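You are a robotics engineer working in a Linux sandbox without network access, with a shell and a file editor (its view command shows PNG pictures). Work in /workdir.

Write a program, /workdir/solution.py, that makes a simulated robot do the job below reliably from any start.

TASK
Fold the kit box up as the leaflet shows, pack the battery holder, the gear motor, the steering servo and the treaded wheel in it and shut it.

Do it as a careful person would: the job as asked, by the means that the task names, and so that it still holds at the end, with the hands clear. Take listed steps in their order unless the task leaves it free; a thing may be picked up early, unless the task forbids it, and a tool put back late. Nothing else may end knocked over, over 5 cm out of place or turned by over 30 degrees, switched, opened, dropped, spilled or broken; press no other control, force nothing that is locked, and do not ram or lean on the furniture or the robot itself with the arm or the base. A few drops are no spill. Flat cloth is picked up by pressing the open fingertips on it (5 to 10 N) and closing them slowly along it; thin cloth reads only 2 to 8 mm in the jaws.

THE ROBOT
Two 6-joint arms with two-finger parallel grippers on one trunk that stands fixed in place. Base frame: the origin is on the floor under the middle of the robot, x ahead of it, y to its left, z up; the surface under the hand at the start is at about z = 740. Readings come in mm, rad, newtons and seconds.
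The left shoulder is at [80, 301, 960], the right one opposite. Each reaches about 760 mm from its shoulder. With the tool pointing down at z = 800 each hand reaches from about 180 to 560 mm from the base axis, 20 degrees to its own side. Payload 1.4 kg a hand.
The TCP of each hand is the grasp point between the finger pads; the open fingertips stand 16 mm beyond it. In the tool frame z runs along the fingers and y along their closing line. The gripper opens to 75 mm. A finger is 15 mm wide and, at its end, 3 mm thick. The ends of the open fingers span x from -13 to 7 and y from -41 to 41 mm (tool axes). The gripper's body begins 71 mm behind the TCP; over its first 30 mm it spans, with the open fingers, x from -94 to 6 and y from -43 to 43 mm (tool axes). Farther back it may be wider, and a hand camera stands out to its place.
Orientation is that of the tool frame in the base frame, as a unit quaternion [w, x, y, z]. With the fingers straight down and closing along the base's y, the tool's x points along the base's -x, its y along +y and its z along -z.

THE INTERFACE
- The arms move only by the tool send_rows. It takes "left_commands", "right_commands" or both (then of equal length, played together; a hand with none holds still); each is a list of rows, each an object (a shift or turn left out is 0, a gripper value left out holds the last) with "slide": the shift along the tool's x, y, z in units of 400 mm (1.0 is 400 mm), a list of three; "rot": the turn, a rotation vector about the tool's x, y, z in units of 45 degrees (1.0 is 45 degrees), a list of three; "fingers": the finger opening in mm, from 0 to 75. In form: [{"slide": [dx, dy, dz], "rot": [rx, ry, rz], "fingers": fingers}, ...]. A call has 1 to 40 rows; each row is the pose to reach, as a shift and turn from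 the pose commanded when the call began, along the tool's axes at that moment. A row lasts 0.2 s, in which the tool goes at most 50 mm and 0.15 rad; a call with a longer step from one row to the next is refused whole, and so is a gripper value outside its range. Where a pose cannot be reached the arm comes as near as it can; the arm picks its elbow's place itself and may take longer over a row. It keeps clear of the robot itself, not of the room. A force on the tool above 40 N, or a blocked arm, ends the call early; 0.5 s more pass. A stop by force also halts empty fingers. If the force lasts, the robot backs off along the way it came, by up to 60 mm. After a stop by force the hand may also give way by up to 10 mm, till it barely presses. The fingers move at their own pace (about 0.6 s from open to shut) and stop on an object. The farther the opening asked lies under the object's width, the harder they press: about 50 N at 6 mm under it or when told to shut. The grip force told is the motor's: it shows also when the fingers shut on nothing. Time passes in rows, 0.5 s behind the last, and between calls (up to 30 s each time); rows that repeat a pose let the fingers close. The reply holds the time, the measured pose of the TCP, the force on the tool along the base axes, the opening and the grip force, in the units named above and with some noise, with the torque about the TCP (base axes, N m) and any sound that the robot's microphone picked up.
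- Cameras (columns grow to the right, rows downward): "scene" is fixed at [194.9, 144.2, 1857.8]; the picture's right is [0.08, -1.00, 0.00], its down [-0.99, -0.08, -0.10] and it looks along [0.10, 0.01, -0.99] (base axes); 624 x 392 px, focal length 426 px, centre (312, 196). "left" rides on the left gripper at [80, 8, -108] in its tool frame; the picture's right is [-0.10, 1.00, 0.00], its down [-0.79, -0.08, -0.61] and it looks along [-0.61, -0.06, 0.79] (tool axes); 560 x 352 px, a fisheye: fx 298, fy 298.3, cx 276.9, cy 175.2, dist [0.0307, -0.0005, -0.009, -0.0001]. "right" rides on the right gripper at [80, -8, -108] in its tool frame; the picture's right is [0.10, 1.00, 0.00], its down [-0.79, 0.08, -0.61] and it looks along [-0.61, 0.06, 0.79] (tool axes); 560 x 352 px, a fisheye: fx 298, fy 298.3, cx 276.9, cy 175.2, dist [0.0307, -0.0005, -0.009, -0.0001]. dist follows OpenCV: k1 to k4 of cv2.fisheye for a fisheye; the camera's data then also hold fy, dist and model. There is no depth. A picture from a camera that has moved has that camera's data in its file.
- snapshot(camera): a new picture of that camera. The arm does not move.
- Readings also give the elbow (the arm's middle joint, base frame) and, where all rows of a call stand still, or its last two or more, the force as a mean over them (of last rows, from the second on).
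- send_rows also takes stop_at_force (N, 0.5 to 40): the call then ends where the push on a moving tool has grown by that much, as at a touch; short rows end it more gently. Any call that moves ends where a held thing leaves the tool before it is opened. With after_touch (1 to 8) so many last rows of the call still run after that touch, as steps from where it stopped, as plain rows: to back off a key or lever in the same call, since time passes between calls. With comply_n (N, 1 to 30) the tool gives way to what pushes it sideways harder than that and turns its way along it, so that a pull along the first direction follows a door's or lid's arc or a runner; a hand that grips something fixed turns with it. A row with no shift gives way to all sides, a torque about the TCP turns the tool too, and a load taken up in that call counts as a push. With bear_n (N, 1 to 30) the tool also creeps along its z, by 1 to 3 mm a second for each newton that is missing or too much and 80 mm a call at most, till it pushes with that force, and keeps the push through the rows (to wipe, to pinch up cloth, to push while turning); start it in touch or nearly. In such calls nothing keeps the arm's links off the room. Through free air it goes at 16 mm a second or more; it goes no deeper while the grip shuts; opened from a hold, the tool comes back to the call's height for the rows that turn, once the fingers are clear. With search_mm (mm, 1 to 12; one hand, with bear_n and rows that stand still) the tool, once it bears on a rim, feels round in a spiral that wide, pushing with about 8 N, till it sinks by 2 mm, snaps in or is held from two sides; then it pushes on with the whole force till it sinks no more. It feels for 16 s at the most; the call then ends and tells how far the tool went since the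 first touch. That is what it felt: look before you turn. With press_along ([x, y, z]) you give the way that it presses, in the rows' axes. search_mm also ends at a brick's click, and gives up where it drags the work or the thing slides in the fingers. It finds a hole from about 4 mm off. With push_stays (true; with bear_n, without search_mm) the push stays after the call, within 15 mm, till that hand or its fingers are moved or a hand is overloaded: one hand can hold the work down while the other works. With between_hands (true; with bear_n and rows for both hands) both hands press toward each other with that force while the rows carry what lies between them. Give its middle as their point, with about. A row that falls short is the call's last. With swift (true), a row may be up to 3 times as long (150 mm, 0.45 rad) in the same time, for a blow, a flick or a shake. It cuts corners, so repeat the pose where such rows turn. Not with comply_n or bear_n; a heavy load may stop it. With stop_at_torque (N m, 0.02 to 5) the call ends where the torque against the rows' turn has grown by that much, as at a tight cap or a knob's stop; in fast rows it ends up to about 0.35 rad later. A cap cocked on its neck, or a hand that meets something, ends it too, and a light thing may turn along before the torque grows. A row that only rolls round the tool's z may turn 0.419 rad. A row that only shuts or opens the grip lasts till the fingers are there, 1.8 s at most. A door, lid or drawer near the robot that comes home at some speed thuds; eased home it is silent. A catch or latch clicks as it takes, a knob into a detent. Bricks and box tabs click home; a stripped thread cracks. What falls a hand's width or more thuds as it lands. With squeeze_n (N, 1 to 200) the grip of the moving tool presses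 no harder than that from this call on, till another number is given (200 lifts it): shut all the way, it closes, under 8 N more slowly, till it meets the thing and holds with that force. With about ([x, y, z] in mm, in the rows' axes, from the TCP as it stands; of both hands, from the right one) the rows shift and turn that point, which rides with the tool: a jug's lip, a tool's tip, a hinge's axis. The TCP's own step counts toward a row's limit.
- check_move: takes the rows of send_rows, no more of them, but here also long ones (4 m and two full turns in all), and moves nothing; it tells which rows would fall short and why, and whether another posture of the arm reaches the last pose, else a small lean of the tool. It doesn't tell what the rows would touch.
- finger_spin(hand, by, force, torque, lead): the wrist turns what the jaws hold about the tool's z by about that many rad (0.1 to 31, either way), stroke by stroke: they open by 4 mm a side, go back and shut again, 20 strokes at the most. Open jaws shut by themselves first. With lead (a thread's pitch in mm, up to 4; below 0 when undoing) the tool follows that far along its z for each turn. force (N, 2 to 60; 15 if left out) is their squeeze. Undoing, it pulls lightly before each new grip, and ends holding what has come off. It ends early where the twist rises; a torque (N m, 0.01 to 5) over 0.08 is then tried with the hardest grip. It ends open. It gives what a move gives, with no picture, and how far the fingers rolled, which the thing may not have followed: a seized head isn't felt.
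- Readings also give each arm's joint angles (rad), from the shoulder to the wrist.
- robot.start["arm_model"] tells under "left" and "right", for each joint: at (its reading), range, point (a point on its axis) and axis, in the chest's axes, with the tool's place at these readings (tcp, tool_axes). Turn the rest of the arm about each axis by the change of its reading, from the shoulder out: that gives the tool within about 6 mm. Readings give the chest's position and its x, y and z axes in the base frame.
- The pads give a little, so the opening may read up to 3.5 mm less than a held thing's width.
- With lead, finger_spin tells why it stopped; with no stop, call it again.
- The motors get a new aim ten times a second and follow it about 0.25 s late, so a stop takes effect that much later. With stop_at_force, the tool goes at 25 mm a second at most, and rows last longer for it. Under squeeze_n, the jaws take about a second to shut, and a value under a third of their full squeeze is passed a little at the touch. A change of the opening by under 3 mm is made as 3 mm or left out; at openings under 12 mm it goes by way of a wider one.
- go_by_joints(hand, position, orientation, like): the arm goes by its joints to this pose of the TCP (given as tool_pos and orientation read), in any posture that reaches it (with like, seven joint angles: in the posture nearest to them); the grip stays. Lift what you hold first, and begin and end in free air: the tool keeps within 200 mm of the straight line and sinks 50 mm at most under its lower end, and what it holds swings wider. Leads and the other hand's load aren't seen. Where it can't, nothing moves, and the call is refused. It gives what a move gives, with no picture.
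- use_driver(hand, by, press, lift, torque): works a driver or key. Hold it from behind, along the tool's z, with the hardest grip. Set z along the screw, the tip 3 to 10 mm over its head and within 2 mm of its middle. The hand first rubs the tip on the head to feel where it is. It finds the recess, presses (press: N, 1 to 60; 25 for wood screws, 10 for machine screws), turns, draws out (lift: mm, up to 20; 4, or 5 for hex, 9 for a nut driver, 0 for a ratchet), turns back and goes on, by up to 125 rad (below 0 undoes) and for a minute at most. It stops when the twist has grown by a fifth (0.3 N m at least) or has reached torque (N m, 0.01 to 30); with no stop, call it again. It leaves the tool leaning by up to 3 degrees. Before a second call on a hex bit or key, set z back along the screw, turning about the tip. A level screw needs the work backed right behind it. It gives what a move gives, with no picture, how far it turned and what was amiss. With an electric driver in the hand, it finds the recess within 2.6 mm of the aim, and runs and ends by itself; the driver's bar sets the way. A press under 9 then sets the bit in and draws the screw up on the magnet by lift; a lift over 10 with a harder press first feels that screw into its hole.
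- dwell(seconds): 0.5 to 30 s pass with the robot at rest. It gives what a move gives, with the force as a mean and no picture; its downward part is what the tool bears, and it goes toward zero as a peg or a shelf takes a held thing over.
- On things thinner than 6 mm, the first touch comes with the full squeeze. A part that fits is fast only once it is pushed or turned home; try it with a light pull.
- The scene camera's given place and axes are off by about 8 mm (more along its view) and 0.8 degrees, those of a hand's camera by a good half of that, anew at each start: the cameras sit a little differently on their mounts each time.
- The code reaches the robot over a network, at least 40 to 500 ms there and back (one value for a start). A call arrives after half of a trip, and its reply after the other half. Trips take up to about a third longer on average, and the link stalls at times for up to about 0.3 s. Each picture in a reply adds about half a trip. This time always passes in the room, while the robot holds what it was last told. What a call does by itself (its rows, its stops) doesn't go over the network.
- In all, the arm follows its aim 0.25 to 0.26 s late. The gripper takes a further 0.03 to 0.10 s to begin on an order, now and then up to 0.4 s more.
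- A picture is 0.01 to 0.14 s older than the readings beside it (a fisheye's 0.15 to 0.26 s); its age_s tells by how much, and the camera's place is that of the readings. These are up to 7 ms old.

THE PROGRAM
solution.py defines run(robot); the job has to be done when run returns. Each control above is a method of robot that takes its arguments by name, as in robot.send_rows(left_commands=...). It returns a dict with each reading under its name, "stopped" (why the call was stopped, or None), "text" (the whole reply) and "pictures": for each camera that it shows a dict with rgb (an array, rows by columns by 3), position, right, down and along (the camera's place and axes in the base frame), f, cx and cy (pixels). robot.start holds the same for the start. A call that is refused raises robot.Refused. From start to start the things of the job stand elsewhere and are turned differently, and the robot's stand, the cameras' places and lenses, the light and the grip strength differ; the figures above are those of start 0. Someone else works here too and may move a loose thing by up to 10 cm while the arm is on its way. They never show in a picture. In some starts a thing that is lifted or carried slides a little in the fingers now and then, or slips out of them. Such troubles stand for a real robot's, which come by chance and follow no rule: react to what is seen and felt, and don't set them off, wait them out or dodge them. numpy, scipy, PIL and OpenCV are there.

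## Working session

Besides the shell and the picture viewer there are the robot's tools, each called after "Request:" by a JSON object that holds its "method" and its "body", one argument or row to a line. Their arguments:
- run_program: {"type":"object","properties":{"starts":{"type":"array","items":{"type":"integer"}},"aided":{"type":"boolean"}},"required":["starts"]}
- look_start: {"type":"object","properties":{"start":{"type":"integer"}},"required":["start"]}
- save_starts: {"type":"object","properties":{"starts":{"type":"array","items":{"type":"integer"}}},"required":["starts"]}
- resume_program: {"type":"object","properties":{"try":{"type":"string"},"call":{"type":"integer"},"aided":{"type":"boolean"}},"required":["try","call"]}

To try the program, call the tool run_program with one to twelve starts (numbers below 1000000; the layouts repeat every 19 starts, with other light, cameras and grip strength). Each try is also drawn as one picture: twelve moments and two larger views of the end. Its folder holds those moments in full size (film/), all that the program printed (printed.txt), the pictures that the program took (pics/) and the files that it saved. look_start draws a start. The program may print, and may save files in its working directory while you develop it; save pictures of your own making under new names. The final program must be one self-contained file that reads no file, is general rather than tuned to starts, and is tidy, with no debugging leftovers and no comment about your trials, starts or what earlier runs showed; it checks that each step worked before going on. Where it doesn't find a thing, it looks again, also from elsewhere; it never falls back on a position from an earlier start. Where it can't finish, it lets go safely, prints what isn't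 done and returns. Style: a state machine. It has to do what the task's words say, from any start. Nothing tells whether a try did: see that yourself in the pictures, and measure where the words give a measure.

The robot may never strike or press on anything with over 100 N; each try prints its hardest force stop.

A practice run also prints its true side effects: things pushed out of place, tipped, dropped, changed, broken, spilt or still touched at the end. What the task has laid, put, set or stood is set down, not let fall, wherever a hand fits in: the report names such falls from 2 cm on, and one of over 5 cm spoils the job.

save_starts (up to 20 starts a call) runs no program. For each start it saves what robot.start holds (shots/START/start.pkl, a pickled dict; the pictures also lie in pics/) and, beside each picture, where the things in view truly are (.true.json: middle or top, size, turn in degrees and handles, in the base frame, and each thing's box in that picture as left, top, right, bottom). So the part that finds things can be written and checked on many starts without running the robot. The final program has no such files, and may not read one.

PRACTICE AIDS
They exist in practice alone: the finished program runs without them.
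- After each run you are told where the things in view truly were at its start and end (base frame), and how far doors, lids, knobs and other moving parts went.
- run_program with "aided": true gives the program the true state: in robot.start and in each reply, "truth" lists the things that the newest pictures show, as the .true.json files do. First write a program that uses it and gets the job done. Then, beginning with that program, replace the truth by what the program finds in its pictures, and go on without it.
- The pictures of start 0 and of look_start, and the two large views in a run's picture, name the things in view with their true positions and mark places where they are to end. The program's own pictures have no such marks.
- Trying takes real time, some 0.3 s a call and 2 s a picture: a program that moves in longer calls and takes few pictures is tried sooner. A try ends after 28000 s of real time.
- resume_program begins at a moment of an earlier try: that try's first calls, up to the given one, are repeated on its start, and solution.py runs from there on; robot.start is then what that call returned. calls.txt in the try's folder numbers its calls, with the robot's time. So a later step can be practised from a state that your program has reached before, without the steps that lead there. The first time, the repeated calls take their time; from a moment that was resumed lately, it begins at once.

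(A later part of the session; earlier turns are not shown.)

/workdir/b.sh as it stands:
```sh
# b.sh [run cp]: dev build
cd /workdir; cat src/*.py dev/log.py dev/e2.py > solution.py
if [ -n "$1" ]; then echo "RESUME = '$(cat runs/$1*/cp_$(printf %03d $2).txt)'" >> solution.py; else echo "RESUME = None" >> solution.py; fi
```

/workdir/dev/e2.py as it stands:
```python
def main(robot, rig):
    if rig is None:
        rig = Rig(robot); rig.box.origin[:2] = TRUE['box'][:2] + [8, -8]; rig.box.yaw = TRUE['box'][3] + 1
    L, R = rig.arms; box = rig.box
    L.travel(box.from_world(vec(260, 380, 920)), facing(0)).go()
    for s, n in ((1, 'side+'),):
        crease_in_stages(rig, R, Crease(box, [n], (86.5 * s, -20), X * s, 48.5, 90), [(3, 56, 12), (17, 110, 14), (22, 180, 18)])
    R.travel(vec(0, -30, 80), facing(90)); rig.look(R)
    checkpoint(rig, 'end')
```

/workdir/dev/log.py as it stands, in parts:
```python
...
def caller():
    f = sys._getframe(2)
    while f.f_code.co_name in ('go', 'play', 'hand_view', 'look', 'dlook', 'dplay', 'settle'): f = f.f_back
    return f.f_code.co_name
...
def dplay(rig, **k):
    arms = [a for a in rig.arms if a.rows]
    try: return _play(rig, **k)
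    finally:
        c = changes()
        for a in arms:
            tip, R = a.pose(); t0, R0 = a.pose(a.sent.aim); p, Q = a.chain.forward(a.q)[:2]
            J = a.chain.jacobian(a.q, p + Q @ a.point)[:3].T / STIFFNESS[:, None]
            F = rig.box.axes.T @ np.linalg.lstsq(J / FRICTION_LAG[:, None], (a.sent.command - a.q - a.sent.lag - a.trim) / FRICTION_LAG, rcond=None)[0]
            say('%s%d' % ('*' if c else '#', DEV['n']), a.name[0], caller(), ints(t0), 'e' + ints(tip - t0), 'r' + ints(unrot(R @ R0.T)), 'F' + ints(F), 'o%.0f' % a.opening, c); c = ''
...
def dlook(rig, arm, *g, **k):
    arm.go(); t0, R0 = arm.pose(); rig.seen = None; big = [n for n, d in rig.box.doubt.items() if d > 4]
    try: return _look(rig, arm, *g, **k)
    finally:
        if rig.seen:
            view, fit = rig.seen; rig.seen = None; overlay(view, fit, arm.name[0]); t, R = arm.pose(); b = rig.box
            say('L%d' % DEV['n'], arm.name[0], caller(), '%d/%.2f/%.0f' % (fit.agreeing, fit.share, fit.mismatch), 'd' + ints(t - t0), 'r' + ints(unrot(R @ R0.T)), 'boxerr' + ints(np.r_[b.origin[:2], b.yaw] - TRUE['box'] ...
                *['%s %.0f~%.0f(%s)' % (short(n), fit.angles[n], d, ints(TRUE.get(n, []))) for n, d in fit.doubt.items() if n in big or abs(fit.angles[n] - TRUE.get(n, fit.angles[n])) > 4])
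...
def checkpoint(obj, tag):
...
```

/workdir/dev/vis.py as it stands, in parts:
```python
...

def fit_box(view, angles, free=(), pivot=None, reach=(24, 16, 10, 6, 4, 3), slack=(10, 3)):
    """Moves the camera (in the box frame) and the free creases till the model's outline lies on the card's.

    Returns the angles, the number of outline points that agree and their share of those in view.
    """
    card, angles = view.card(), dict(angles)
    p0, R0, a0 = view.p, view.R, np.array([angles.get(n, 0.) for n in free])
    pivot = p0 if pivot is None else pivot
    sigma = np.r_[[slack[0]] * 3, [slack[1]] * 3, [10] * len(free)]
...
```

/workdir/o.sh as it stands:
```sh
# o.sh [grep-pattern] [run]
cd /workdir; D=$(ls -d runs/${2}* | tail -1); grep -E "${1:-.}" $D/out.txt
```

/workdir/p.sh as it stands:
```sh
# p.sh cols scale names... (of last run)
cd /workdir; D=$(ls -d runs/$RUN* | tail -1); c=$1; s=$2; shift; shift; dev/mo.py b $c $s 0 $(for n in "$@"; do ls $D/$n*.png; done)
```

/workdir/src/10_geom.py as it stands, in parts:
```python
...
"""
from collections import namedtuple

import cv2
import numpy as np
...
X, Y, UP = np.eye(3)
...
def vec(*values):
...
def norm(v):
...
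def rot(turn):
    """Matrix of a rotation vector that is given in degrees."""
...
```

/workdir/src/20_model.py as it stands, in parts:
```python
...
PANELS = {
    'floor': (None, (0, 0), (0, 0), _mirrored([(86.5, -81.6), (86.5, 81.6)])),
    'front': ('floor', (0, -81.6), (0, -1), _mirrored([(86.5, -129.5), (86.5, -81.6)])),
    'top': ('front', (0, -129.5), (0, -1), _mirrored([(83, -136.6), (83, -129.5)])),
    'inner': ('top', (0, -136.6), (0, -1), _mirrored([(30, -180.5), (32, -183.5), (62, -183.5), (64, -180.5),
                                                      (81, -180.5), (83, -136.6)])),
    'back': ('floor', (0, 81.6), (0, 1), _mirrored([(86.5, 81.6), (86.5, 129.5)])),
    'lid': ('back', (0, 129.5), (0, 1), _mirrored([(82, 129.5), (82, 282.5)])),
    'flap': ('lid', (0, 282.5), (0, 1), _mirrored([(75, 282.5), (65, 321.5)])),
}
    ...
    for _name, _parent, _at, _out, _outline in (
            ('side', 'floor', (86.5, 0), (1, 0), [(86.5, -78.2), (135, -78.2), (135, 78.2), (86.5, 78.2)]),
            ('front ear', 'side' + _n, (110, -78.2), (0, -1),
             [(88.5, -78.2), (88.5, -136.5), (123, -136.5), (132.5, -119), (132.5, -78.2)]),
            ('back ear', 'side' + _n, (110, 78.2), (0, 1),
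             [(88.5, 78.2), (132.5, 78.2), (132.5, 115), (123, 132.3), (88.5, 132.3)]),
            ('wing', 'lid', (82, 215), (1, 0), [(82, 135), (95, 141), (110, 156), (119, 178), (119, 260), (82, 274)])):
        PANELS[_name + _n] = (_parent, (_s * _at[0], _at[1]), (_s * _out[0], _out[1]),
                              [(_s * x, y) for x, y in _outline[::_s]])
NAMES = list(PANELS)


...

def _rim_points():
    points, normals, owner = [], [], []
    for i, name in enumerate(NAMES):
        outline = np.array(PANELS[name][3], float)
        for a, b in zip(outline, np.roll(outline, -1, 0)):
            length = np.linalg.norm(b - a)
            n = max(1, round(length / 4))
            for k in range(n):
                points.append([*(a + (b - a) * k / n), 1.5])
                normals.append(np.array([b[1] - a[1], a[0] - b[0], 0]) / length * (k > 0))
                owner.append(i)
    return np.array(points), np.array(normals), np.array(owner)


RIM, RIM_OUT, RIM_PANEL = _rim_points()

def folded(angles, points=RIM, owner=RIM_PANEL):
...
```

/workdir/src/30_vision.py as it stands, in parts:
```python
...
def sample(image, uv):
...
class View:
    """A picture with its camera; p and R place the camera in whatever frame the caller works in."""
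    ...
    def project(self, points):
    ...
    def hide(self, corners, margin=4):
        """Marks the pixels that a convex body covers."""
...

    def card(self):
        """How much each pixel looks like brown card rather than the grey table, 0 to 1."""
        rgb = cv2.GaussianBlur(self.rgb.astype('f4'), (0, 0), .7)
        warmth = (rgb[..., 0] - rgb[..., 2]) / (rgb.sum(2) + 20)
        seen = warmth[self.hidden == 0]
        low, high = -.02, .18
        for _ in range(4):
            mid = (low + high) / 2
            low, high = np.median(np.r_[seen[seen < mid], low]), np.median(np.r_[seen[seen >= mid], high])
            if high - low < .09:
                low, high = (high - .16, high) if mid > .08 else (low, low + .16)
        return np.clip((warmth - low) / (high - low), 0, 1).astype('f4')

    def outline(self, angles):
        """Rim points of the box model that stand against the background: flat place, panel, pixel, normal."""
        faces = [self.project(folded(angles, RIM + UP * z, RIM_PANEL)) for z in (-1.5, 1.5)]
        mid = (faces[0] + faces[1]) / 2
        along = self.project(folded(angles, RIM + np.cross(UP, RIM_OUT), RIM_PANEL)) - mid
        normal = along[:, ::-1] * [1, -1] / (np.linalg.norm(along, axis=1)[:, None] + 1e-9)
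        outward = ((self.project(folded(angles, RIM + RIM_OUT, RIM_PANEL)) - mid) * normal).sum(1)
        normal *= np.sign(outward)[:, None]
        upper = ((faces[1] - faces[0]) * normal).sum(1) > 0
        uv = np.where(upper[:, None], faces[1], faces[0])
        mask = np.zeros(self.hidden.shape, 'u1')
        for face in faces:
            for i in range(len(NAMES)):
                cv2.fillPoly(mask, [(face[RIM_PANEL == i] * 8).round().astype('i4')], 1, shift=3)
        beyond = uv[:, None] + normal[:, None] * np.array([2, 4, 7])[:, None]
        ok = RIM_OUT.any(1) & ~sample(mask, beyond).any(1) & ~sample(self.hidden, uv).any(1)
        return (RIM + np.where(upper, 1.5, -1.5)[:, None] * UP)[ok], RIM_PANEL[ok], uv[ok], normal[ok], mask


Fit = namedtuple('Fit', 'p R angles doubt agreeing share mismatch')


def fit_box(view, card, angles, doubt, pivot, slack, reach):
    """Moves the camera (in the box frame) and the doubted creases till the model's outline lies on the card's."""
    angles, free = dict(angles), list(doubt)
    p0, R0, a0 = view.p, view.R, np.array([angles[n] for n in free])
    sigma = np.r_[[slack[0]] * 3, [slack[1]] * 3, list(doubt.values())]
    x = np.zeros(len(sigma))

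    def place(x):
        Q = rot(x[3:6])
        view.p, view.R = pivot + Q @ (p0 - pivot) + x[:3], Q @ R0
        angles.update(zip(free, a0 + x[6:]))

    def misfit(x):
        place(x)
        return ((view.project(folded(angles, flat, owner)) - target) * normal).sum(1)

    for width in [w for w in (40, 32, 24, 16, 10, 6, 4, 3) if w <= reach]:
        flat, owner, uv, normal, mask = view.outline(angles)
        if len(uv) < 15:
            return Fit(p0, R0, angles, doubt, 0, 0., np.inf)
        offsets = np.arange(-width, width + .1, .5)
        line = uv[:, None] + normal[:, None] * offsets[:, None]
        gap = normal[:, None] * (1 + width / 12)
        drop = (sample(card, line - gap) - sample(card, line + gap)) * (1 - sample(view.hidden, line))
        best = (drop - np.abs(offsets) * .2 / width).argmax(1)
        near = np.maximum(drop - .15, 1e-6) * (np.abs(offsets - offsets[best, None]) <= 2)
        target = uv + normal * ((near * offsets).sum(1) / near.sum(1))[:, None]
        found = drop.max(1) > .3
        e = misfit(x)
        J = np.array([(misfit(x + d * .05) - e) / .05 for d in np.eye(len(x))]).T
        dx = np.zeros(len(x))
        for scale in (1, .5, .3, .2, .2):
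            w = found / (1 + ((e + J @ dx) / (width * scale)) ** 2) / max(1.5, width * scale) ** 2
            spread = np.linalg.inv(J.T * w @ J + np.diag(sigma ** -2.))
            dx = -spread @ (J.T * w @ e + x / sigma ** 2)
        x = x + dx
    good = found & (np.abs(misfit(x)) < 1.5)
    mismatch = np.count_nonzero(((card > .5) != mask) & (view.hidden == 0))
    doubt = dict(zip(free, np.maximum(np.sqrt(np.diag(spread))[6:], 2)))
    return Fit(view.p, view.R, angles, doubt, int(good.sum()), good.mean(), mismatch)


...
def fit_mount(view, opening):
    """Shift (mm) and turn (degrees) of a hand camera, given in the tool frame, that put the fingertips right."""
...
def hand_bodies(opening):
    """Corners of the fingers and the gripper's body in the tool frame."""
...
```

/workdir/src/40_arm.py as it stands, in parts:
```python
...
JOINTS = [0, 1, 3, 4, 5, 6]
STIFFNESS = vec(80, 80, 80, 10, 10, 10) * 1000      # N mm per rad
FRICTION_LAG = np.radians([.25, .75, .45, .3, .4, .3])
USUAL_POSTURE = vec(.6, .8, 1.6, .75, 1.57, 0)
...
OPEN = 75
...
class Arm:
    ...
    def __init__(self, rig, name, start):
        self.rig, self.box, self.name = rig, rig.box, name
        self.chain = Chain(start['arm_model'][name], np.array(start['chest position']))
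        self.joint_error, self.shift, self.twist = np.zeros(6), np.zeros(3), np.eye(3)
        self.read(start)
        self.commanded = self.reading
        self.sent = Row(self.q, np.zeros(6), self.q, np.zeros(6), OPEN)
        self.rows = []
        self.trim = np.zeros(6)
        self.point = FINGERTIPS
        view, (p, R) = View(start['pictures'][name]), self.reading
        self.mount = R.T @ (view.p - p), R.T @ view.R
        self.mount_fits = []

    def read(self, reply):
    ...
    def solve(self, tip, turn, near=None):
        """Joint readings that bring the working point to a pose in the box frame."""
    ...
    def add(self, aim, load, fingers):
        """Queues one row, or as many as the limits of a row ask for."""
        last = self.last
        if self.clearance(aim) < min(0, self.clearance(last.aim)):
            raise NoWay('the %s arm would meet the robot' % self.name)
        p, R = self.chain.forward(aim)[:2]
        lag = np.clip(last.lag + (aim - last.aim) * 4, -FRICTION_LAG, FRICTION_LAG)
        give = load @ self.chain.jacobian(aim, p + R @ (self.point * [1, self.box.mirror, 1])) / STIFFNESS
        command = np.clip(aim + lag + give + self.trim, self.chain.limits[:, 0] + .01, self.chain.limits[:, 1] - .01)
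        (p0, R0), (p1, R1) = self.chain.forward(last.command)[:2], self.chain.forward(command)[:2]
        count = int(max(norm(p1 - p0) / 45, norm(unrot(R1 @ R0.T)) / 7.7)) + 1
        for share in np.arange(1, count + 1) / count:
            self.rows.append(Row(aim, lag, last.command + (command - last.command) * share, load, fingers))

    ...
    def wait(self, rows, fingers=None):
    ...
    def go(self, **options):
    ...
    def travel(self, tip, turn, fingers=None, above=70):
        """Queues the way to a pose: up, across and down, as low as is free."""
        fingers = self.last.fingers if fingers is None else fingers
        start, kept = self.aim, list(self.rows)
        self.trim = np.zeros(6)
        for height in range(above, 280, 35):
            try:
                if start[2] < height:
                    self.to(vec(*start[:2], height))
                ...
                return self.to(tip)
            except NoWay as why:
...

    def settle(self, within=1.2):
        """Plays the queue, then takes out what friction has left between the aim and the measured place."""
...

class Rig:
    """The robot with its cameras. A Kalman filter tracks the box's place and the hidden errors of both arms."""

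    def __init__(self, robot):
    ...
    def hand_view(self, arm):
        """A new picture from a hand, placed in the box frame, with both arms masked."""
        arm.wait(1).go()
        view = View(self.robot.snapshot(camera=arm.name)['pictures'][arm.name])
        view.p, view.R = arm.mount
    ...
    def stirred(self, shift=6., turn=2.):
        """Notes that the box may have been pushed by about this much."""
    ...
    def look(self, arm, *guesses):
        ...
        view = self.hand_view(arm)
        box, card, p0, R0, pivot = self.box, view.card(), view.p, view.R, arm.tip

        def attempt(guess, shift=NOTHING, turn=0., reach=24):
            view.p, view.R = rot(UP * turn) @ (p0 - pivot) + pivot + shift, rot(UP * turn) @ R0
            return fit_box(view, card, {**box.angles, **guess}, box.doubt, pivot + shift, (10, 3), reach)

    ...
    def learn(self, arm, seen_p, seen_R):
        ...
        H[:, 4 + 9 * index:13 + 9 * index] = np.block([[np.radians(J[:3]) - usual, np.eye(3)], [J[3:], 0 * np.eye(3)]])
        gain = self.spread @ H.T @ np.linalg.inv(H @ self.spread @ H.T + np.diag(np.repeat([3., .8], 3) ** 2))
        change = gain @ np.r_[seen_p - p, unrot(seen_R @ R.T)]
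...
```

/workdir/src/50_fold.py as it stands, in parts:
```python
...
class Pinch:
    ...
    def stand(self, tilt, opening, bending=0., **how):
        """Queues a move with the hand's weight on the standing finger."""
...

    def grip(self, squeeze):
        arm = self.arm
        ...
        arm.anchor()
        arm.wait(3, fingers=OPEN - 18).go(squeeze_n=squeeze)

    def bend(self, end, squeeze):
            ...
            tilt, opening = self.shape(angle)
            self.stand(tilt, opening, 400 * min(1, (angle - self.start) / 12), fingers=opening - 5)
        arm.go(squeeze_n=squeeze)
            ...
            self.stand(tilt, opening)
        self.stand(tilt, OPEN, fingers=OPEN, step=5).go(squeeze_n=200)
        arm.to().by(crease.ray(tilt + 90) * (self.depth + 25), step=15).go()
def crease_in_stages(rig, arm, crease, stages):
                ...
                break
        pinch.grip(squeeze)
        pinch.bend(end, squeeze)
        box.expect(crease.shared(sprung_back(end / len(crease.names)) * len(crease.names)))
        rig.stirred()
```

```bash
cd /workdir && sh o.sh
```

```text
#1 l main -176,500,180 e0,-1,1 r0,0,0 F0,0,-1 o75 
#2 r crease_in_stages 103,-20,19 e-2,2,-2 r0,0,0 F0,0,1 o75 
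#3 r crease_in_stages 103,-20,19 e-2,2,-2 r0,0,0 F0,0,1 o75 
L4 r crease_in_stages 92/1.00/7819 d10,-4,2 r0,-2,2 boxerr1,-3,-0
#5 r grip 103,-20,9 e-3,0,-4 r0,1,0 F0,0,0 o75 
#6 r grip 103,-20,9 e-2,0,-3 r0,0,-0 F0,0,1 o75 
#7 r grip 103,-20,9 e-2,0,-5 r0,0,0 F0,0,2 o75 
#8 r grip 103,-20,9 e-3,-2,-4 r0,1,-0 F0,0,2 o75 
#9 r grip 103,-20,2 e-2,2,-1 r1,0,0 F0,0,-21 o75 
*10 r grip 103,-20,2 e-1,-1,-0 r0,0,-0 F0,0,-21 o69 box=359,-132,741,-9,0
*11 r bend 90,-20,22 e0,-1,-2 r0,1,0 F0,1,-14 o57 s+=4
#12 r bend 95,-20,26 e0,-1,-1 r0,1,0 F-1,1,-15 o74 
#13 r bend 80,-20,46 e4,2,9 r1,-1,0 F0,0,0 o75 
#14 r crease_in_stages 99,-20,38 e-1,0,-2 r0,0,-0 F0,0,1 o75 
#15 r crease_in_stages 99,-20,38 e-1,0,-2 r0,0,-0 F0,0,1 o75 
L16 r crease_in_stages 91/0.99/7795 d-6,4,-1 r1,0,-0 boxerr2,-6,0 s+ 9~4(4)
#17 r crease_in_stages 102,-20,26 e-3,-1,-3 r-1,0,0 F0,0,0 o75 
#18 r crease_in_stages 102,-20,26 e-3,-1,-3 r-1,0,0 F0,0,0 o75 
L19 r crease_in_stages 89/0.97/7459 d0,0,2 r0,-1,0 boxerr2,-6,0 s+ 9~4(4)
#20 r grip 102,-20,11 e-3,-1,-3 r0,1,0 F0,0,2 o75 
#21 r grip 102,-20,11 e-1,0,-3 r0,0,0 F0,0,1 o75 
#22 r grip 102,-20,11 e-1,-1,-3 r0,0,0 F0,0,1 o75 
#23 r grip 102,-20,11 e-1,0,-1 r0,0,0 F0,0,-0 o75 
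#24 r grip 102,-20,3 e2,2,1 r1,0,0 F3,0,-21 o75 
#25 r grip 102,-20,3 e-4,0,-0 r0,1,-0 F4,0,-21 o65 
*26 r bend 78,-20,14 e9,0,3 r1,-2,-1 F-3,1,-16 o44 box=351,-129,741,-10,0 s+=44
*27 r bend 93,-20,27 e6,2,0 r1,0,-0 F-2,1,-15 o74 s+=23
#28 r bend 74,-20,50 e4,3,5 r1,-1,0 F0,0,0 o75 
#29 r crease_in_stages 88,-20,51 e0,-1,-3 r0,0,0 F-1,0,2 o75 
#30 r crease_in_stages 88,-20,51 e0,-1,-3 r0,0,0 F-1,0,2 o75 
L31 r crease_in_stages 90/0.95/8242 d5,4,6 r1,-2,1 boxerr10,-11,0 s+ 43~3(23)
#32 r grip 93,-20,15 e0,-2,-2 r0,0,0 F0,0,1 o75 
#33 r grip 93,-20,15 e0,-1,-2 r0,0,0 F0,0,0 o75 
#34 r grip 93,-20,15 e0,0,-2 r0,0,0 F0,0,0 o75 
#35 r grip 93,-20,15 e0,0,-2 r0,0,-0 F0,0,1 o75 
#36 r grip 93,-20,7 e-1,-1,4 r0,0,-0 F3,0,-21 o74 
#37 r grip 93,-20,7 e-3,0,-0 r0,0,-0 F4,0,-20 o67 
*38 r bend 64,-20,10 e15,1,10 r1,-4,-1 F-3,1,-18 o43 box=342,-124,741,-11,0 s+=60
*39 r bend 55,-20,4 e36,5,3 r2,-8,-1 F-3,1,-19 o41 box=340,-125,742,-9,0 s+=20
#40 r bend 55,-20,4 e36,5,3 r2,-8,-1 F-3,1,-19 o41 
*41 r bend 85,-20,27 e2,4,4 r1,0,0 F1,0,-18 o74 box=330,-121,742,-10,0 s+=25
#42 r bend 54,-20,63 e-3,1,2 r1,0,-0 F1,-1,-1 o75 
#43 r main 0,-30,80 e-1,0,-0 r0,0,0 F0,0,-1 o75 
#44 r main 0,-30,80 e-1,1,0 r0,0,0 F0,0,-1 o75 
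L45 r main 60/0.80/11195 d2,1,-15 r1,-2,1 boxerr27,-19,-0 s+ 89~6(25)
== CP 45 end
```

```bash
cd /workdir && sh p.sh 2 1.2 look004 look019 look031 look045
```

```text
(no output)
```

View /workdir/view/b.png

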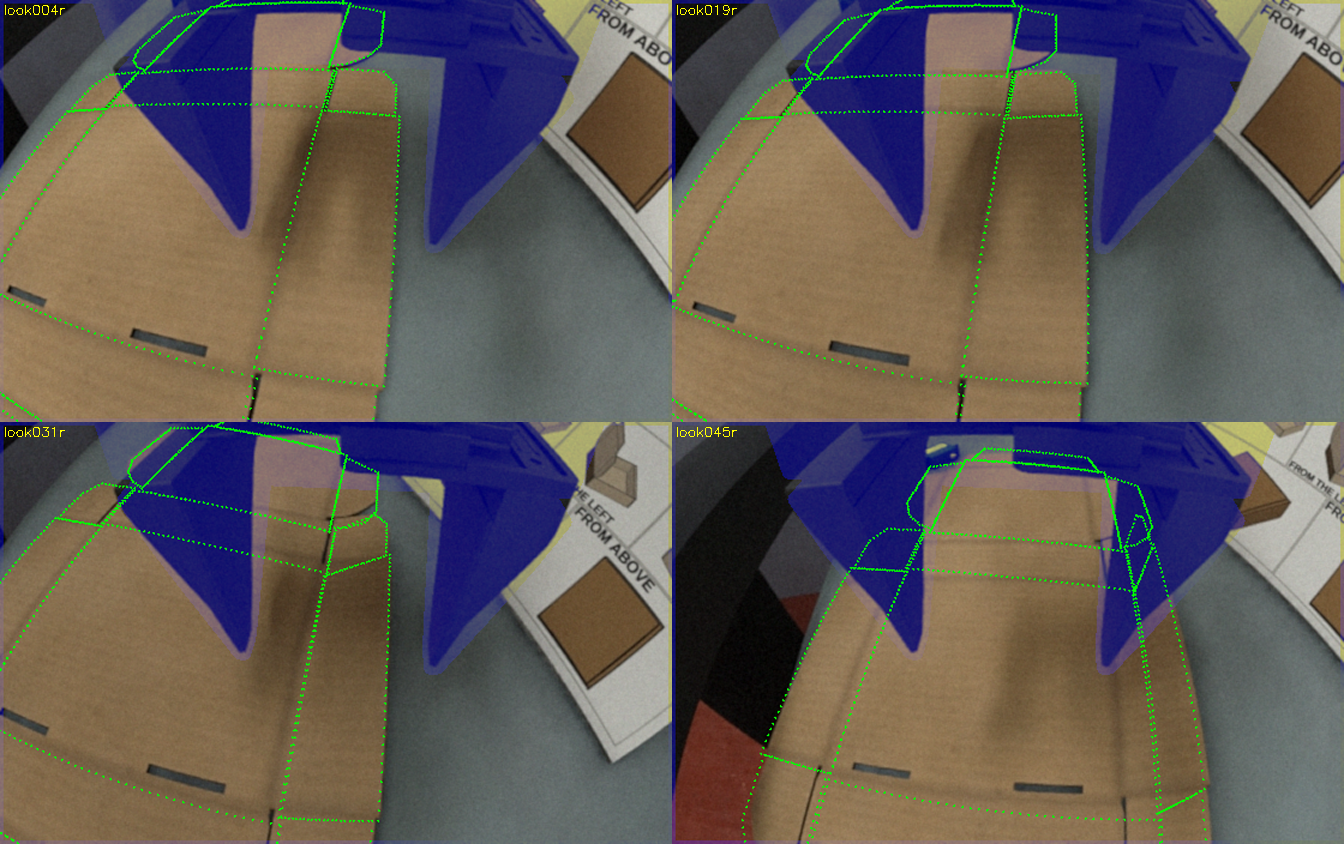

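```bash
cd /workdir && cat > dev/lib.py <<'E'
import glob,pickle,time,json,sys
exec(''.join(open(f).read() for f in sorted(glob.glob('/workdir/src/*.py'))))
np.set_printoptions(suppress=True,precision=1,linewidth=150)
TP=pickle.load(open('/workdir/dev/trueposes.pkl','rb'))
def q2R(q): return Rotation.from_quat([q[1],q[2],q[3],q[0]]).as_matrix()
E
cat > dev/t13.py <<'E'
exec(open('dev/lib.py').read())
D={};k=4;gx,gy=np.meshgrid(np.arange(-150,150,1/k),np.arange(-195,335,1/k));G=np.dstack([gx,gy,gx*0+3]);acc=np.zeros((*gx.shape,3));ws=np.zeros(gx.shape)+1e-9
for S in (3,9):
  LOG=pickle.load(open(f'runs/024_start{S}/log.pkl','rb'));B=rot(UP*TP[S][2]);b=np.array([*TP[S][:2],740])
  for n in ('right','left'):
    E=[l for l in LOG if l[0]=='snap' and l[1]==n];VS=[];M=[];m0=None
    for _,_,last,r in E:
        v=View(r['pictures'][n]);R=q2R(last[n+'_orientation']);p=np.array(last[n+'_tool_pos']);v.p=R.T@(v.p-p);v.R=R.T@v.R;VS.append((v,p,R,last));M.append(fit_mount(v,75))
    m=np.median([m for m in M if m is not None],0);D[S,n]=[];o=[]
    for v,p,R,last in VS:
        v.p=v.p+m[:3];v.R=rot(m[3:])@v.R;cp,cR=v.p,v.R
        for x in hand_bodies(75): v.hide(x)
        v.p=B.T@(p+R@cp-b);v.R=B.T@R@cR;t=time.time()
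        f=fit_box(v,v.card(),{},{},B.T@(p-b),(10,3),40);t=time.time()-t
        Rt=B@v.R@cR.T;pt=B@v.p+b-Rt@cp;o.append(f.share)
        if f.share>.7 and f.agreeing>40:
            D[S,n].append((p,R,np.array(last[n+'_joint angles'])[JOINTS],pt,Rt,np.r_[1,1,1,.3,.3,.3]))
            if len(sys.argv)>1:
                uv=v.project(G);d=norm(G-v.p);w=(1-sample(v.hidden,uv))*(v.p[2]/d)**6/d**4*1e9;acc+=sample(v.rgb,uv)*w[...,None];ws+=w
    print(S,n,'share',np.round(100*np.percentile(o,[0,20,50])),round(t,2))
pickle.dump(D,open('dev/hid.pkl','wb'))
if len(sys.argv)>1:
    im=np.clip(acc/ws[...,None]*1.5,0,255).astype('u1')[...,::-1].copy();np.save('dev/rect.npy',im)
    for p in RIM: cv2.circle(im,(int((p[0]+150)*k),int((p[1]+195)*k)),1,(0,255,0),-1)
    cv2.imwrite('view/a.png',np.vstack([im[:1060,580:].transpose(1,0,2),im[1060:,580:].transpose(1,0,2)]))
E
python3 dev/t13.py 1
```

```text
3 right share [85. 93. 99.] 0.04
3 left share [82. 90. 95.] 0.04
9 right share [ 87.  95. 100.] 0.04
9 left share [81. 91. 97.] 0.03
```

View /workdir/view/a.png

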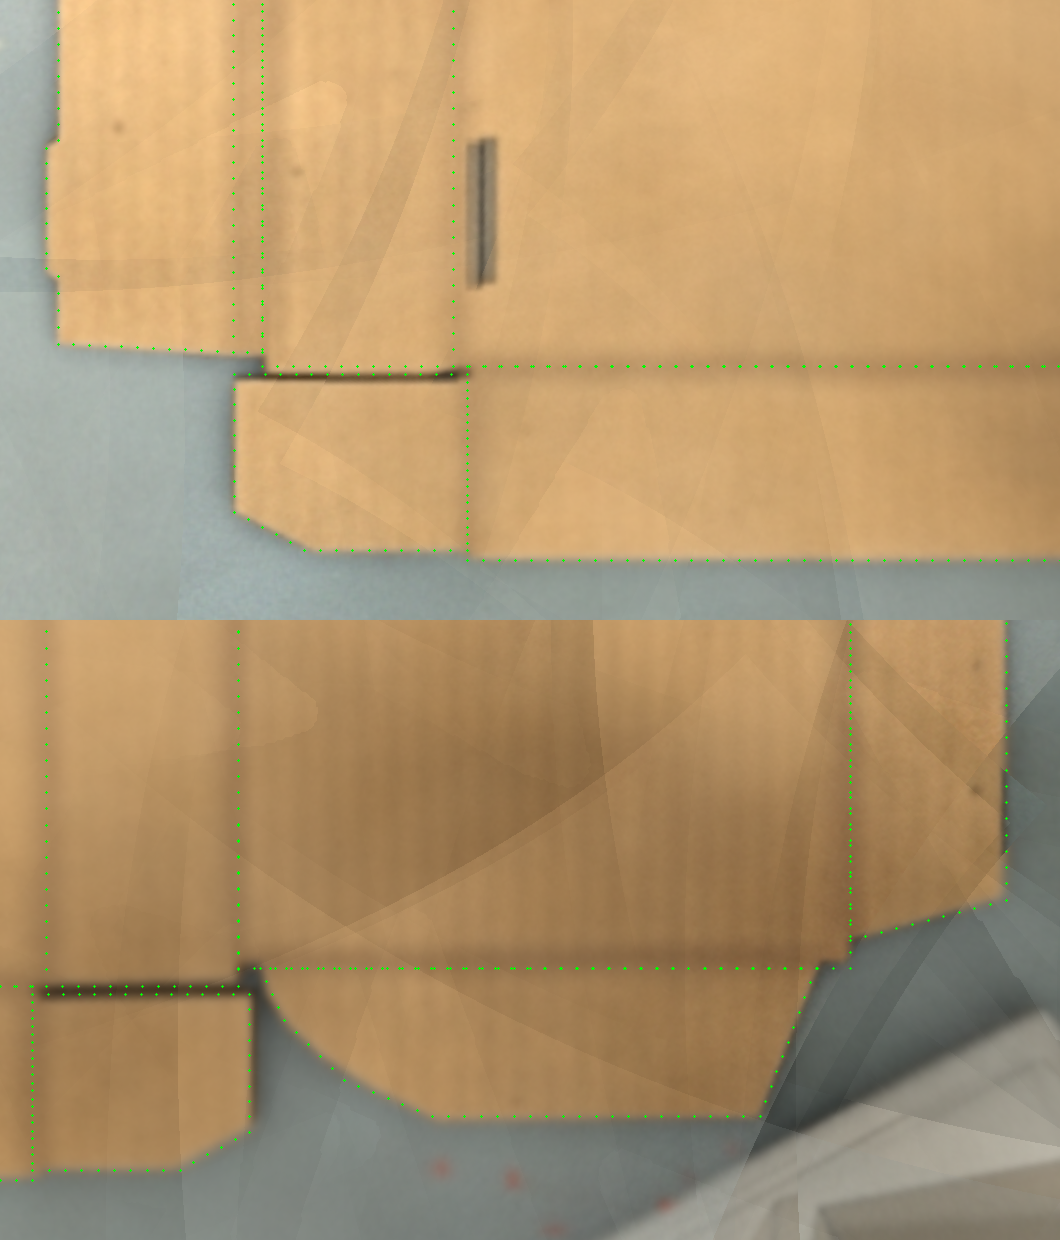

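```bash
cd /workdir && python3 - <<'E'
s=open('dev/t13.py').read()
s=s.replace("            if len(sys.argv)>1:\n","""            g=cv2.GaussianBlur(v.rgb[...,0].astype('f4'),(0,0),.6)
            def valley(c,d,w):
                t=np.arange(-w,w,.1);P=c+t[:,None]*d;uv=v.project(P[None]+np.cross(d,UP)*np.array([-1,0,1])[:,None,None])
                if sample(v.hidden,uv).any() or norm(c-v.p)>230: return None
                y=sample(g,uv).mean(0);k=np.nonzero(y<(y.min()*.4+.6*min(y[0],y[-1])))[0];return (P[k[[0,-1]]]@d) if len(k) else None
            for sx in(1,-1):
                for nm,c,d,w in(('sloty',vec(47*sx,-75,3),Y,9),('slotx',vec(47*sx,-75,3),X*sx,26),('cutf',vec(88*sx,-105,3),X*sx,7),('cutb',vec(88*sx,105,3),X*sx,7)):
                    q=valley(c,d,w)
                    if q is not None: RES.setdefault((nm,S,n),[]).append(q)
            if 0:
""")
RES={};exec(s)
for k in sorted(RES): print(k,len(RES[k]),np.median(RES[k],0),np.std(RES[k],0))
E
```

```text
3 right share [85. 93. 99.] 0.03
3 left share [82. 90. 95.] 0.04
9 right share [ 87.  95. 100.] 0.03
9 left share [81. 91. 97.] 0.03
('cutb', 3, 'left') 10 [85.6 88.9] [1.9 1.9]
('cutb', 3, 'right') 3 [86.9 90.3] [0.5 0.6]
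('cutb', 9, 'left') 10 [85.7 89.1] [1.3 1.3]
('cutb', 9, 'right') 2 [86.9 90.2] [0.1 0.2]
('cutf', 3, 'right') 6 [87.9 90.3] [0.2 0.3]
('cutf', 9, 'right') 4 [87.8 90.4] [0.7 0.6]
('slotx', 3, 'left') 1 [30.3 66.3] [0. 0.]
('slotx', 3, 'right') 9 [29.6 66.4] [1.  0.8]
('slotx', 9, 'left') 1 [30.6 66.7] [0. 0.]
('slotx', 9, 'right') 7 [29.7 65.9] [0.8 0.9]
('sloty', 3, 'left') 1 [-78.9 -74.6] [0. 0.]
('sloty', 3, 'right') 10 [-75.9 -71.2] [1.3 1.4]
('sloty', 9, 'left') 1 [-78. -74.] [0. 0.]
('sloty', 9, 'right') 7 [-75.3 -70.6] [1.2 1.3]
```

```bash
cd /workdir && python3 - <<'E'
p='src/20_model.py';s=open(p).read()
s=s.replace('''def _rim_points():
    points, normals, owner = [], [], []
    for i, name in enumerate(NAMES):
        outline = np.array(PANELS[name][3], float)
        for a, b in zip(outline, np.roll(outline, -1, 0)):
            length = np.linalg.norm(b - a)
            n = max(1, round(length / 4))
''','''def _rim_points(outlines, spacing):
    """Points along outlines, with their outward normals (none at a corner) and the number of their outline."""
    points, normals, owner = [], [], []
    for i, outline in enumerate(outlines):
        for a, b in zip(np.array(outline, float), np.roll(outline, -1, 0)):
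            length = norm(b - a)
            n = max(1, round(length / spacing))
''').replace("RIM, RIM_OUT, RIM_PANEL = _rim_points()","""RIM, RIM_OUT, RIM_PANEL = _rim_points([PANELS[name][3] for name in NAMES], 4)
SLOT_RIM, SLOT_OUT, _ = _rim_points([[(s * x, y) for x, y in SLOT[::s]] for s in (1, -1)], 1.5)""").replace("NAMES = list(PANELS)","NAMES = list(PANELS)\nSLOT = [(30, -77), (30, -72.5), (66, -72.5), (66, -77)]")
open(p,'w').write(s)
p='src/30_vision.py';s=open(p).read()
s=s.replace('''    def card(self):
''','''    @cached_property
    def solid(self):
        """0 in narrow dark gaps such as the floor's slots, 1 elsewhere."""
        red = cv2.GaussianBlur(self.rgb[..., 0].astype('f4'), (0, 0), .6) + 5
        return np.clip((red / cv2.morphologyEx(red, cv2.MORPH_CLOSE, np.ones((23, 23))) - .5) / .4, 0, 1)

    @cached_property
    def card(self):
''')
a=s.index('    def outline');b=s.index('Fit = ')
s=s[:a]+'''    def normals(self, place, points, outward):
        """Outward normals, in the picture, of edges through these points."""
        mid = self.project(place(points))
        along = self.project(place(points + np.cross(UP, outward))) - mid
        normal = along[:, ::-1] * [1, -1] / (norm(along)[:, None] + 1e-9)
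        return normal * np.sign(((self.project(place(points + outward)) - mid) * normal).sum(1))[:, None]

    def outline(self, angles, with_slots):
        """The edges of the box model that show well: its rim against the background, and the slots."""
        normal = self.normals(lambda points: folded(angles, points), RIM, RIM_OUT)
        faces = [folded(angles, RIM + UP * z) for z in (-1.5, 1.5)]
        lower, upper = pixels = [self.project(face) for face in faces]
        on_top = ((upper - lower) * normal).sum(1, keepdims=True) > 0
        uv = np.where(on_top, upper, lower)
        mask, cover = np.zeros_like(self.hidden), self.hidden.copy()
        for i in range(len(NAMES)):
            for face in pixels:
                for image in (mask, cover) if faces[1][RIM_PANEL == i, 2].max() > 10 else (mask,):
                    cv2.fillPoly(image, [(face[RIM_PANEL == i] * 8).round().astype('i4')], 1, shift=3)
        beyond = uv[:, None] + normal[:, None] * np.array([2, 4, 7])[:, None]
        ok = RIM_OUT.any(1) & ~sample(mask, beyond).any(1) & ~sample(self.hidden, uv).any(1)
        slots = SLOT_RIM + 1.5 * UP
        shown = SLOT_OUT.any(1) & ~sample(cover, self.project(slots)).any(1) & (norm(slots - self.p) < 260) & with_slots
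        flat = np.vstack([(RIM + np.where(on_top, 1.5, -1.5) * UP)[ok], slots[shown]])
        normal = np.vstack([normal[ok], self.normals(np.array, slots, SLOT_OUT)[shown]])
        owner = np.r_[RIM_PANEL[ok], np.zeros(shown.sum(), int)]
        return flat, owner, normal, np.arange(len(flat)) >= ok.sum(), mask


'''+s[b:]
s=s.replace("def fit_box(view, card, angles","def fit_box(view, angles").replace('''        flat, owner, uv, normal, mask = view.outline(angles)
        if len(uv) < 15:
            return Fit(p0, R0, angles, doubt, 0, 0., np.inf)
''','''        flat, owner, normal, is_slot, mask = view.outline(angles, width <= 10)
        if len(flat) < 15:
            return Fit(p0, R0, angles, doubt, 0, 0., np.inf)
        uv = view.project(folded(angles, flat, owner))
''').replace('''        drop = (sample(card, line - gap) - sample(card, line + gap)) * (1 - sample(view.hidden, line))
''','''        drop = np.where(is_slot[:, None], *[sample(image, line - gap) - sample(image, line + gap)
                                            for image in (view.solid, view.card)]) * (1 - sample(view.hidden, line))
''').replace("((card > .5)","((view.card > .5)").replace("16, 10, 6, 4, 3)","16, 10, 8, 6, 4, 3)")
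open(p,'w').write(s)
p='src/10_geom.py';s=open(p).read();s=s.replace("import namedtuple\n","import namedtuple\nfrom functools import cached_property\n");open(p,'w').write(s)
p='src/40_arm.py';s=open(p).read();s=s.replace("box, card, p0, R0, pivot = self.box, view.card(), view.p","box, p0, R0, pivot = self.box, view.p").replace("fit_box(view, card,","fit_box(view,");open(p,'w').write(s)
p='dev/lib.py';s=open(p).read();s=s.replace("*.py'))))","*.py'))).replace('    mismatch = np','    view.dbg = flat[good], target[good], normal[good], is_slot[good]\\n    mismatch = np'))");open(p,'w').write(s)
p='dev/t13.py';s=open(p).read();s=s.replace("v,v.card(),","v,").replace("            D[S,n].append","            VIEWS.append((v,S,n));D[S,n].append").replace("D={};","D={};VIEWS=[];");open(p,'w').write(s)
E
cat > dev/t14.py <<'E'
exec(open('dev/t13.py').read())
# bundle: one offset per model edge
ED=[]
for n,o in [(n,PANELS[n][3]) for n in NAMES if not n.endswith('-')]+[('slot',SLOT)]:
    o=np.array(o,float)
    for a,b in zip(o,np.roll(o,-1,0)):
        if a[0]+b[0]>=-.1: ED.append((n,a,b))
A0=np.array([e[1] for e in ED]);B0=np.array([e[2] for e in ED]);T=(B0-A0)/norm(B0-A0)[:,None];NN=T[:,::-1]*[1,-1]
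ne=len(ED)+6;H=np.zeros((ne,ne));g=np.zeros(ne);cnt=np.zeros(ne);cams=sorted({v[1:] for v in VIEWS});ss=0;nn=0
for v,S,n in VIEWS:
    P,t,N,sl=v.dbg;Q=np.c_[abs(P[:,0]),P[:,1]];d=Q[:,None]-A0;u=np.clip((d*T).sum(2),0,norm(B0-A0));k=norm(d-u[...,None]*T).argmin(1)
    f=lambda P:((v.project(P)-t)*N).sum(1);e=f(P)
    Jp=np.array([(f(P+a*.01)-e)/.01 for a in np.eye(3)]+[(f(P@rot(a*.01).T)-e)/.01 for a in np.eye(3)]).T
    Je=np.zeros((len(e),ne));Je[np.arange(len(e)),k]=(f(P+np.c_[NN[k,0]*np.sign(P[:,0]),NN[k,1],0*e]*.01)-e)/.01;Je[:,-1]=~sl;Je[:,-2]=sl;Je[:,-3-cams.index((S,n))]=((t-v.c)*N).sum(1)/100
    M=np.eye(len(e))-Jp@np.linalg.pinv(Jp);H+=Je.T@M@Je;g+=Je.T@M@e;np.add.at(cnt,k,1);ss+=e@M@e;nn+=len(e)
pr=np.ones(ne)*3.;pr[-6:-2]=1e6
for i,(n,a,b) in enumerate(ED):
    if n in('inner','flap') and abs(a[0]+b[0])<.1: pr[i]=1e5
x=-np.linalg.solve(H+np.diag(pr),g);sd=np.sqrt(np.diag(np.linalg.inv(H+np.diag(pr))));print('rms',(ss/nn)**.5,((ss+2*g@x+x@H@x)/nn)**.5,'bias',x[-2:].round(2).tolist())
for i,(n,a,b) in enumerate(ED):
    if cnt[i]>15: print(n,*a,*b,'n%d %.1f ~%.1f'%(cnt[i],x[i],sd[i]))
E
python3 dev/t14.py; python3 dev/t11.py | grep jWb\ 
```

```text
3 right share [85. 92. 98.] 0.04
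3 left share [81. 90. 95.] 0.05
9 right share [ 88.  91. 100.] 0.05
9 left share [82. 91. 97.] 0.05
rms 0.4267571807259878 0.21357303247784784 bias [-0.19, -0.31]
inner 32.0 -183.5 62.0 -183.5 n286 -0.1 ~0.1
inner 64.0 -180.5 81.0 -180.5 n138 -0.1 ~0.1
inner 81.0 -180.5 83.0 -136.6 n544 -0.1 ~0.1
inner -30.0 -180.5 30.0 -180.5 n325 0.0 ~0.0
lid 82.0 129.5 82.0 282.5 n150 0.7 ~0.1
lid 82.0 282.5 -82.0 282.5 n115 0.2 ~0.2
flap 75.0 282.5 65.0 321.5 n605 0.7 ~0.1
flap 65.0 321.5 -65.0 321.5 n1056 -0.0 ~0.0
side+ 135.0 -78.2 135.0 78.2 n3765 -1.0 ~0.1
front ear+ 88.5 -136.5 123.0 -136.5 n428 0.1 ~0.1
front ear+ 123.0 -136.5 132.5 -119.0 n230 -1.2 ~0.1
front ear+ 132.5 -119.0 132.5 -78.2 n573 -0.6 ~0.1
back ear+ 132.5 78.2 132.5 115.0 n839 -0.5 ~0.1
back ear+ 132.5 115.0 123.0 132.3 n341 -0.6 ~0.1
back ear+ 123.0 132.3 88.5 132.3 n600 1.1 ~0.1
wing+ 82.0 135.0 95.0 141.0 n22 0.5 ~0.2
wing+ 95.0 141.0 110.0 156.0 n296 0.2 ~0.1
wing+ 110.0 156.0 119.0 178.0 n405 0.5 ~0.1
wing+ 119.0 178.0 119.0 260.0 n1154 1.9 ~0.1
wing+ 119.0 260.0 82.0 274.0 n655 0.8 ~0.1
slot 30.0 -77.0 30.0 -72.5 n59 -0.7 ~0.1
slot 30.0 -72.5 66.0 -72.5 n833 -0.7 ~0.1
slot 66.0 -72.5 66.0 -77.0 n59 0.7 ~0.1
slot 66.0 -77.0 30.0 -77.0 n772 0.9 ~0.1
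   jWb [2.1 0.7 1.5 0.3 0.6 0.3] 
   jWb [2.8 1.8 2.2 0.8 0.8 0.6] 
   jWb [2.2 1.3 1.6 0.3 0.6 0.4] 
   jWb [2.9 1.9 1.8 0.6 0.7 0.5] 
```

```bash
cd /workdir && python3 - <<'E'
p='src/20_model.py';s=open(p).read()
s=s.replace("(135, -78.2), (135, 78.2)","(134, -78.2), (134, 78.2)")
s=s.replace("(123, -136.5), (132.5, -119), (132.5, -78.2)","(121.5, -136.5), (131.8, -117.5), (131.8, -78.2)")
s=s.replace("(132.5, 78.2), (132.5, 115), (123, 132.3), (88.5, 132.3)","(131.8, 78.2), (131.8, 115), (121.5, 133.4), (88.5, 133.4)")
s=s.replace("(82, 129.5), (82, 282.5)","(82.5, 129.5), (82.5, 282.5)").replace("(75, 282.5), (65, 321.5)","(75.7, 282.5), (65.7, 321.5)")
s=s.replace("(82, 215), (1, 0), [(82, 135), (95, 141), (110, 156), (119, 178), (119, 260), (82, 274)])","(82.5, 215), (1, 0),\n             [(82.5, 135), (95, 140.5), (110, 155.7), (121, 181), (121, 260), (82.5, 274.7)])")
s=s.replace("[(30, -77), (30, -72.5), (66, -72.5), (66, -77)]","[(29.3, -76.1), (29.3, -71.8), (65.3, -71.8), (65.3, -76.1)]")
open(p,'w').write(s)
p='src/30_vision.py';s=open(p).read()
s=s.replace("((near * offsets).sum(1) / near.sum(1))[:, None]","((near * offsets).sum(1) / near.sum(1) + EDGE_BIAS)[:, None]").replace("Fit = named","EDGE_BIAS = .3      # pixels by which blur makes the card look smaller\nFit = named")
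open(p,'w').write(s)
E
python3 dev/t14.py | awk '/rms/||($(NF-1)>0.25||$(NF-1)<-0.25)&&/~/'; python3 dev/t11.py | grep -E "mean|jWbs"
```

```text
rms 0.23623145334661155 0.20610519131170135 bias [0.11, -0.08]
lid 82.5 129.5 82.5 282.5 n154 0.3 ~0.1
flap 75.7 282.5 65.7 321.5 n623 0.4 ~0.1
back ear+ 121.5 133.4 88.5 133.4 n505 0.3 ~0.1
wing+ 121.0 181.0 121.0 260.0 n1490 0.4 ~0.1
3 right 22 mean [ 0.3  2.5 -0.4  0.3 -2.   0.9] sd [1.3 1.5 2.7 0.3 0.4 0.2] fit sd [1.1 1.1 1.1 0.3 0.3 0.3]
   jWbs [0.9 0.7 0.6 0.2 0.2 0.2] [ 0.2  0.2 -0.1 -1.9  0.4 -0.9 -6.9 -0.   1.3 -0.2  0.   0.   0.  -0.1 -0.1  0.2  0.1]
   jWbsg [0.9 0.7 0.6 0.2 0.2 0.2] 
   jWbsgT [0.8 0.5 0.6 0.2 0.2 0.2] 
3 left 22 mean [ 4.4 12.8 -6.   3.8  2.8  1.4] sd [2.9 2.9 3.5 0.8 0.9 0.4] fit sd [1.1 1.1 1.1 0.3 0.3 0.3]
   jWbs [1.6 1.1 1.9 0.5 0.3 0.3] [-0.1  1.2 -1.7  4.7  1.3  1.2 12.5  0.8 -1.7 -0.2  0.  -0.  -0.2 -0.  -0.   0.5  0.1]
   jWbsg [1.4 1.1 1.9 0.5 0.4 0.3] 
   jWbsgT [1.  1.  1.9 0.5 0.3 0.3] 
9 right 22 mean [ 0.9  3.7 -0.6 -0.7 -2.3  2.2] sd [1.9 1.3 2.5 0.5 0.5 0.3] fit sd [1.1 1.1 1.1 0.3 0.3 0.3]
   jWbs [0.9 0.8 0.9 0.2 0.2 0.2] [ 0.1  0.1  0.4 -2.1  1.1 -2.5 -5.8  4.6  1.6 -0.1 -0.1 -0.1 -0.  -0.1 -0.1  0.3  0.2]
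   jWbsg [0.8 0.8 0.6 0.2 0.2 0.2] 
   jWbsgT [0.7 0.8 0.6 0.2 0.1 0.2] 
9 left 22 mean [ 0.8  0.7 -1.6  1.6 -1.1 -0.4] sd [1.8 1.4 1.6 0.2 0.5 0.3] fit sd [1.1 1.1 1.1 0.3 0.3 0.3]
   jWbs [1.3 1.2 1.3 0.3 0.3 0.2] [ 0.5  0.1  0.2 -0.3  1.8 -0.4  0.4 -1.2 -0.  -0.1  0.  -0.  -0.1  0.1  0.1  0.3  0.1]
   jWbsg [1.1 1.1 1.3 0.3 0.3 0.2] 
   jWbsgT [1.  0.8 1.2 0.2 0.3 0.2] 
```

```bash
cd /workdir && python3 - <<'E'
p='src/40_arm.py';s=open(p).read()
s=s.replace("        self.trim = np.zeros(6)\n        self.point","        self.sag, self.friction = np.zeros(6), FRICTION_LAG\n        self.point")
s=s.replace("        self.trim = np.zeros(6)\n        for height","        for height")
s=s.replace("lag = np.clip(last.lag + (aim - last.aim) * 4, -FRICTION_LAG, FRICTION_LAG)","lag = np.clip(last.lag + (aim - last.aim) * 4 / FRICTION_LAG, -1, 1)")
s=s.replace("command = np.clip(aim + lag + give + self.trim, self.chain.limits[:, 0] + .01, self.chain.limits[:, 1] - .01)","command = np.clip(aim + lag * self.friction + self.sag + give, *(self.chain.limits + [.01, -.01]).T)")
a=s.index("    def settle");b=s.index("\n\nclass Rig")
s=s[:a]+'''    def arrive(self):
        """Plays the queue, which ends in free air, and learns from the miss how the joints sag and stick."""
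        if self.rows:
            self.wait(1).go()
            miss = np.clip(self.sent.aim - self.q, -.01, .01) * (abs(self.sent.lag) > .9)
            self.sag, self.friction = self.sag + miss * .25, np.maximum(self.friction + miss * self.sent.lag * .25, 0)
        return self

    def settle(self, within=1.8):
        """Arrives, and goes again while the hand is off to one side."""
        for _ in range(3):
            goal = self.arrive().sent
            if norm((self.tip - self.aim)[:2]) < within:
                break
            self.sent = goal._replace(aim=self.q)
            self.add(goal.aim, goal.load, goal.fingers)
        return self
'''+s[b:]
s=s.replace("        arm.wait(1).go()\n        view","        arm.arrive()\n        view").replace("np.repeat([3., .8], 3)","np.repeat([2., .6], 3)").replace("[.25, .75, .45, .3, .4, .3]","[.25, .6, .4, .3, .4, .3]")
open(p,'w').write(s)
p='dev/log.py';s=open(p).read()
s=s.replace("a.sent.lag - a.trim","a.sent.lag * a.friction - a.sag").replace("'settle')","'settle', 'arrive')").replace("arm.go(); t0","arm.arrive(); t0")
open(p,'w').write(s)
p='src/50_fold.py';s=open(p).read()
s=s.replace("def grip(self, squeeze):","def grip(self, end, squeeze):").replace("arm.wait(3, fingers=OPEN - 18).go(squeeze_n=squeeze)","""arm.wait(3, fingers=0 if end <= self.LAST_PINCHED else 27).go(squeeze_n=squeeze)""")
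s=s.replace(", fingers=opening - 5)",")").replace("pinch.grip(squeeze)","pinch.grip(end, squeeze)")
s=s.replace("self.stand(tilt, OPEN, fingers=OPEN, step=5).go(squeeze_n=200)","arm.wait(1, fingers=opening)\n        self.stand(tilt, OPEN, fingers=OPEN, step=5).go(squeeze_n=200)")
s=s.replace("* len(crease.names)))","* len(crease.names)), 3)").replace("        rig.stirred()\n","        rig.stirred()\n        checkpoint(rig, end)\n")
open(p,'w').write(s)
E
sed -i 's/48.5/47.5/;s/(17, 110, 14)/(17, 125, 12)/' dev/e2.py; sh b.sh; python3 dev/dry.py 3
```

```text
dry ok calls,rows,looks [25, 195, 4]
```

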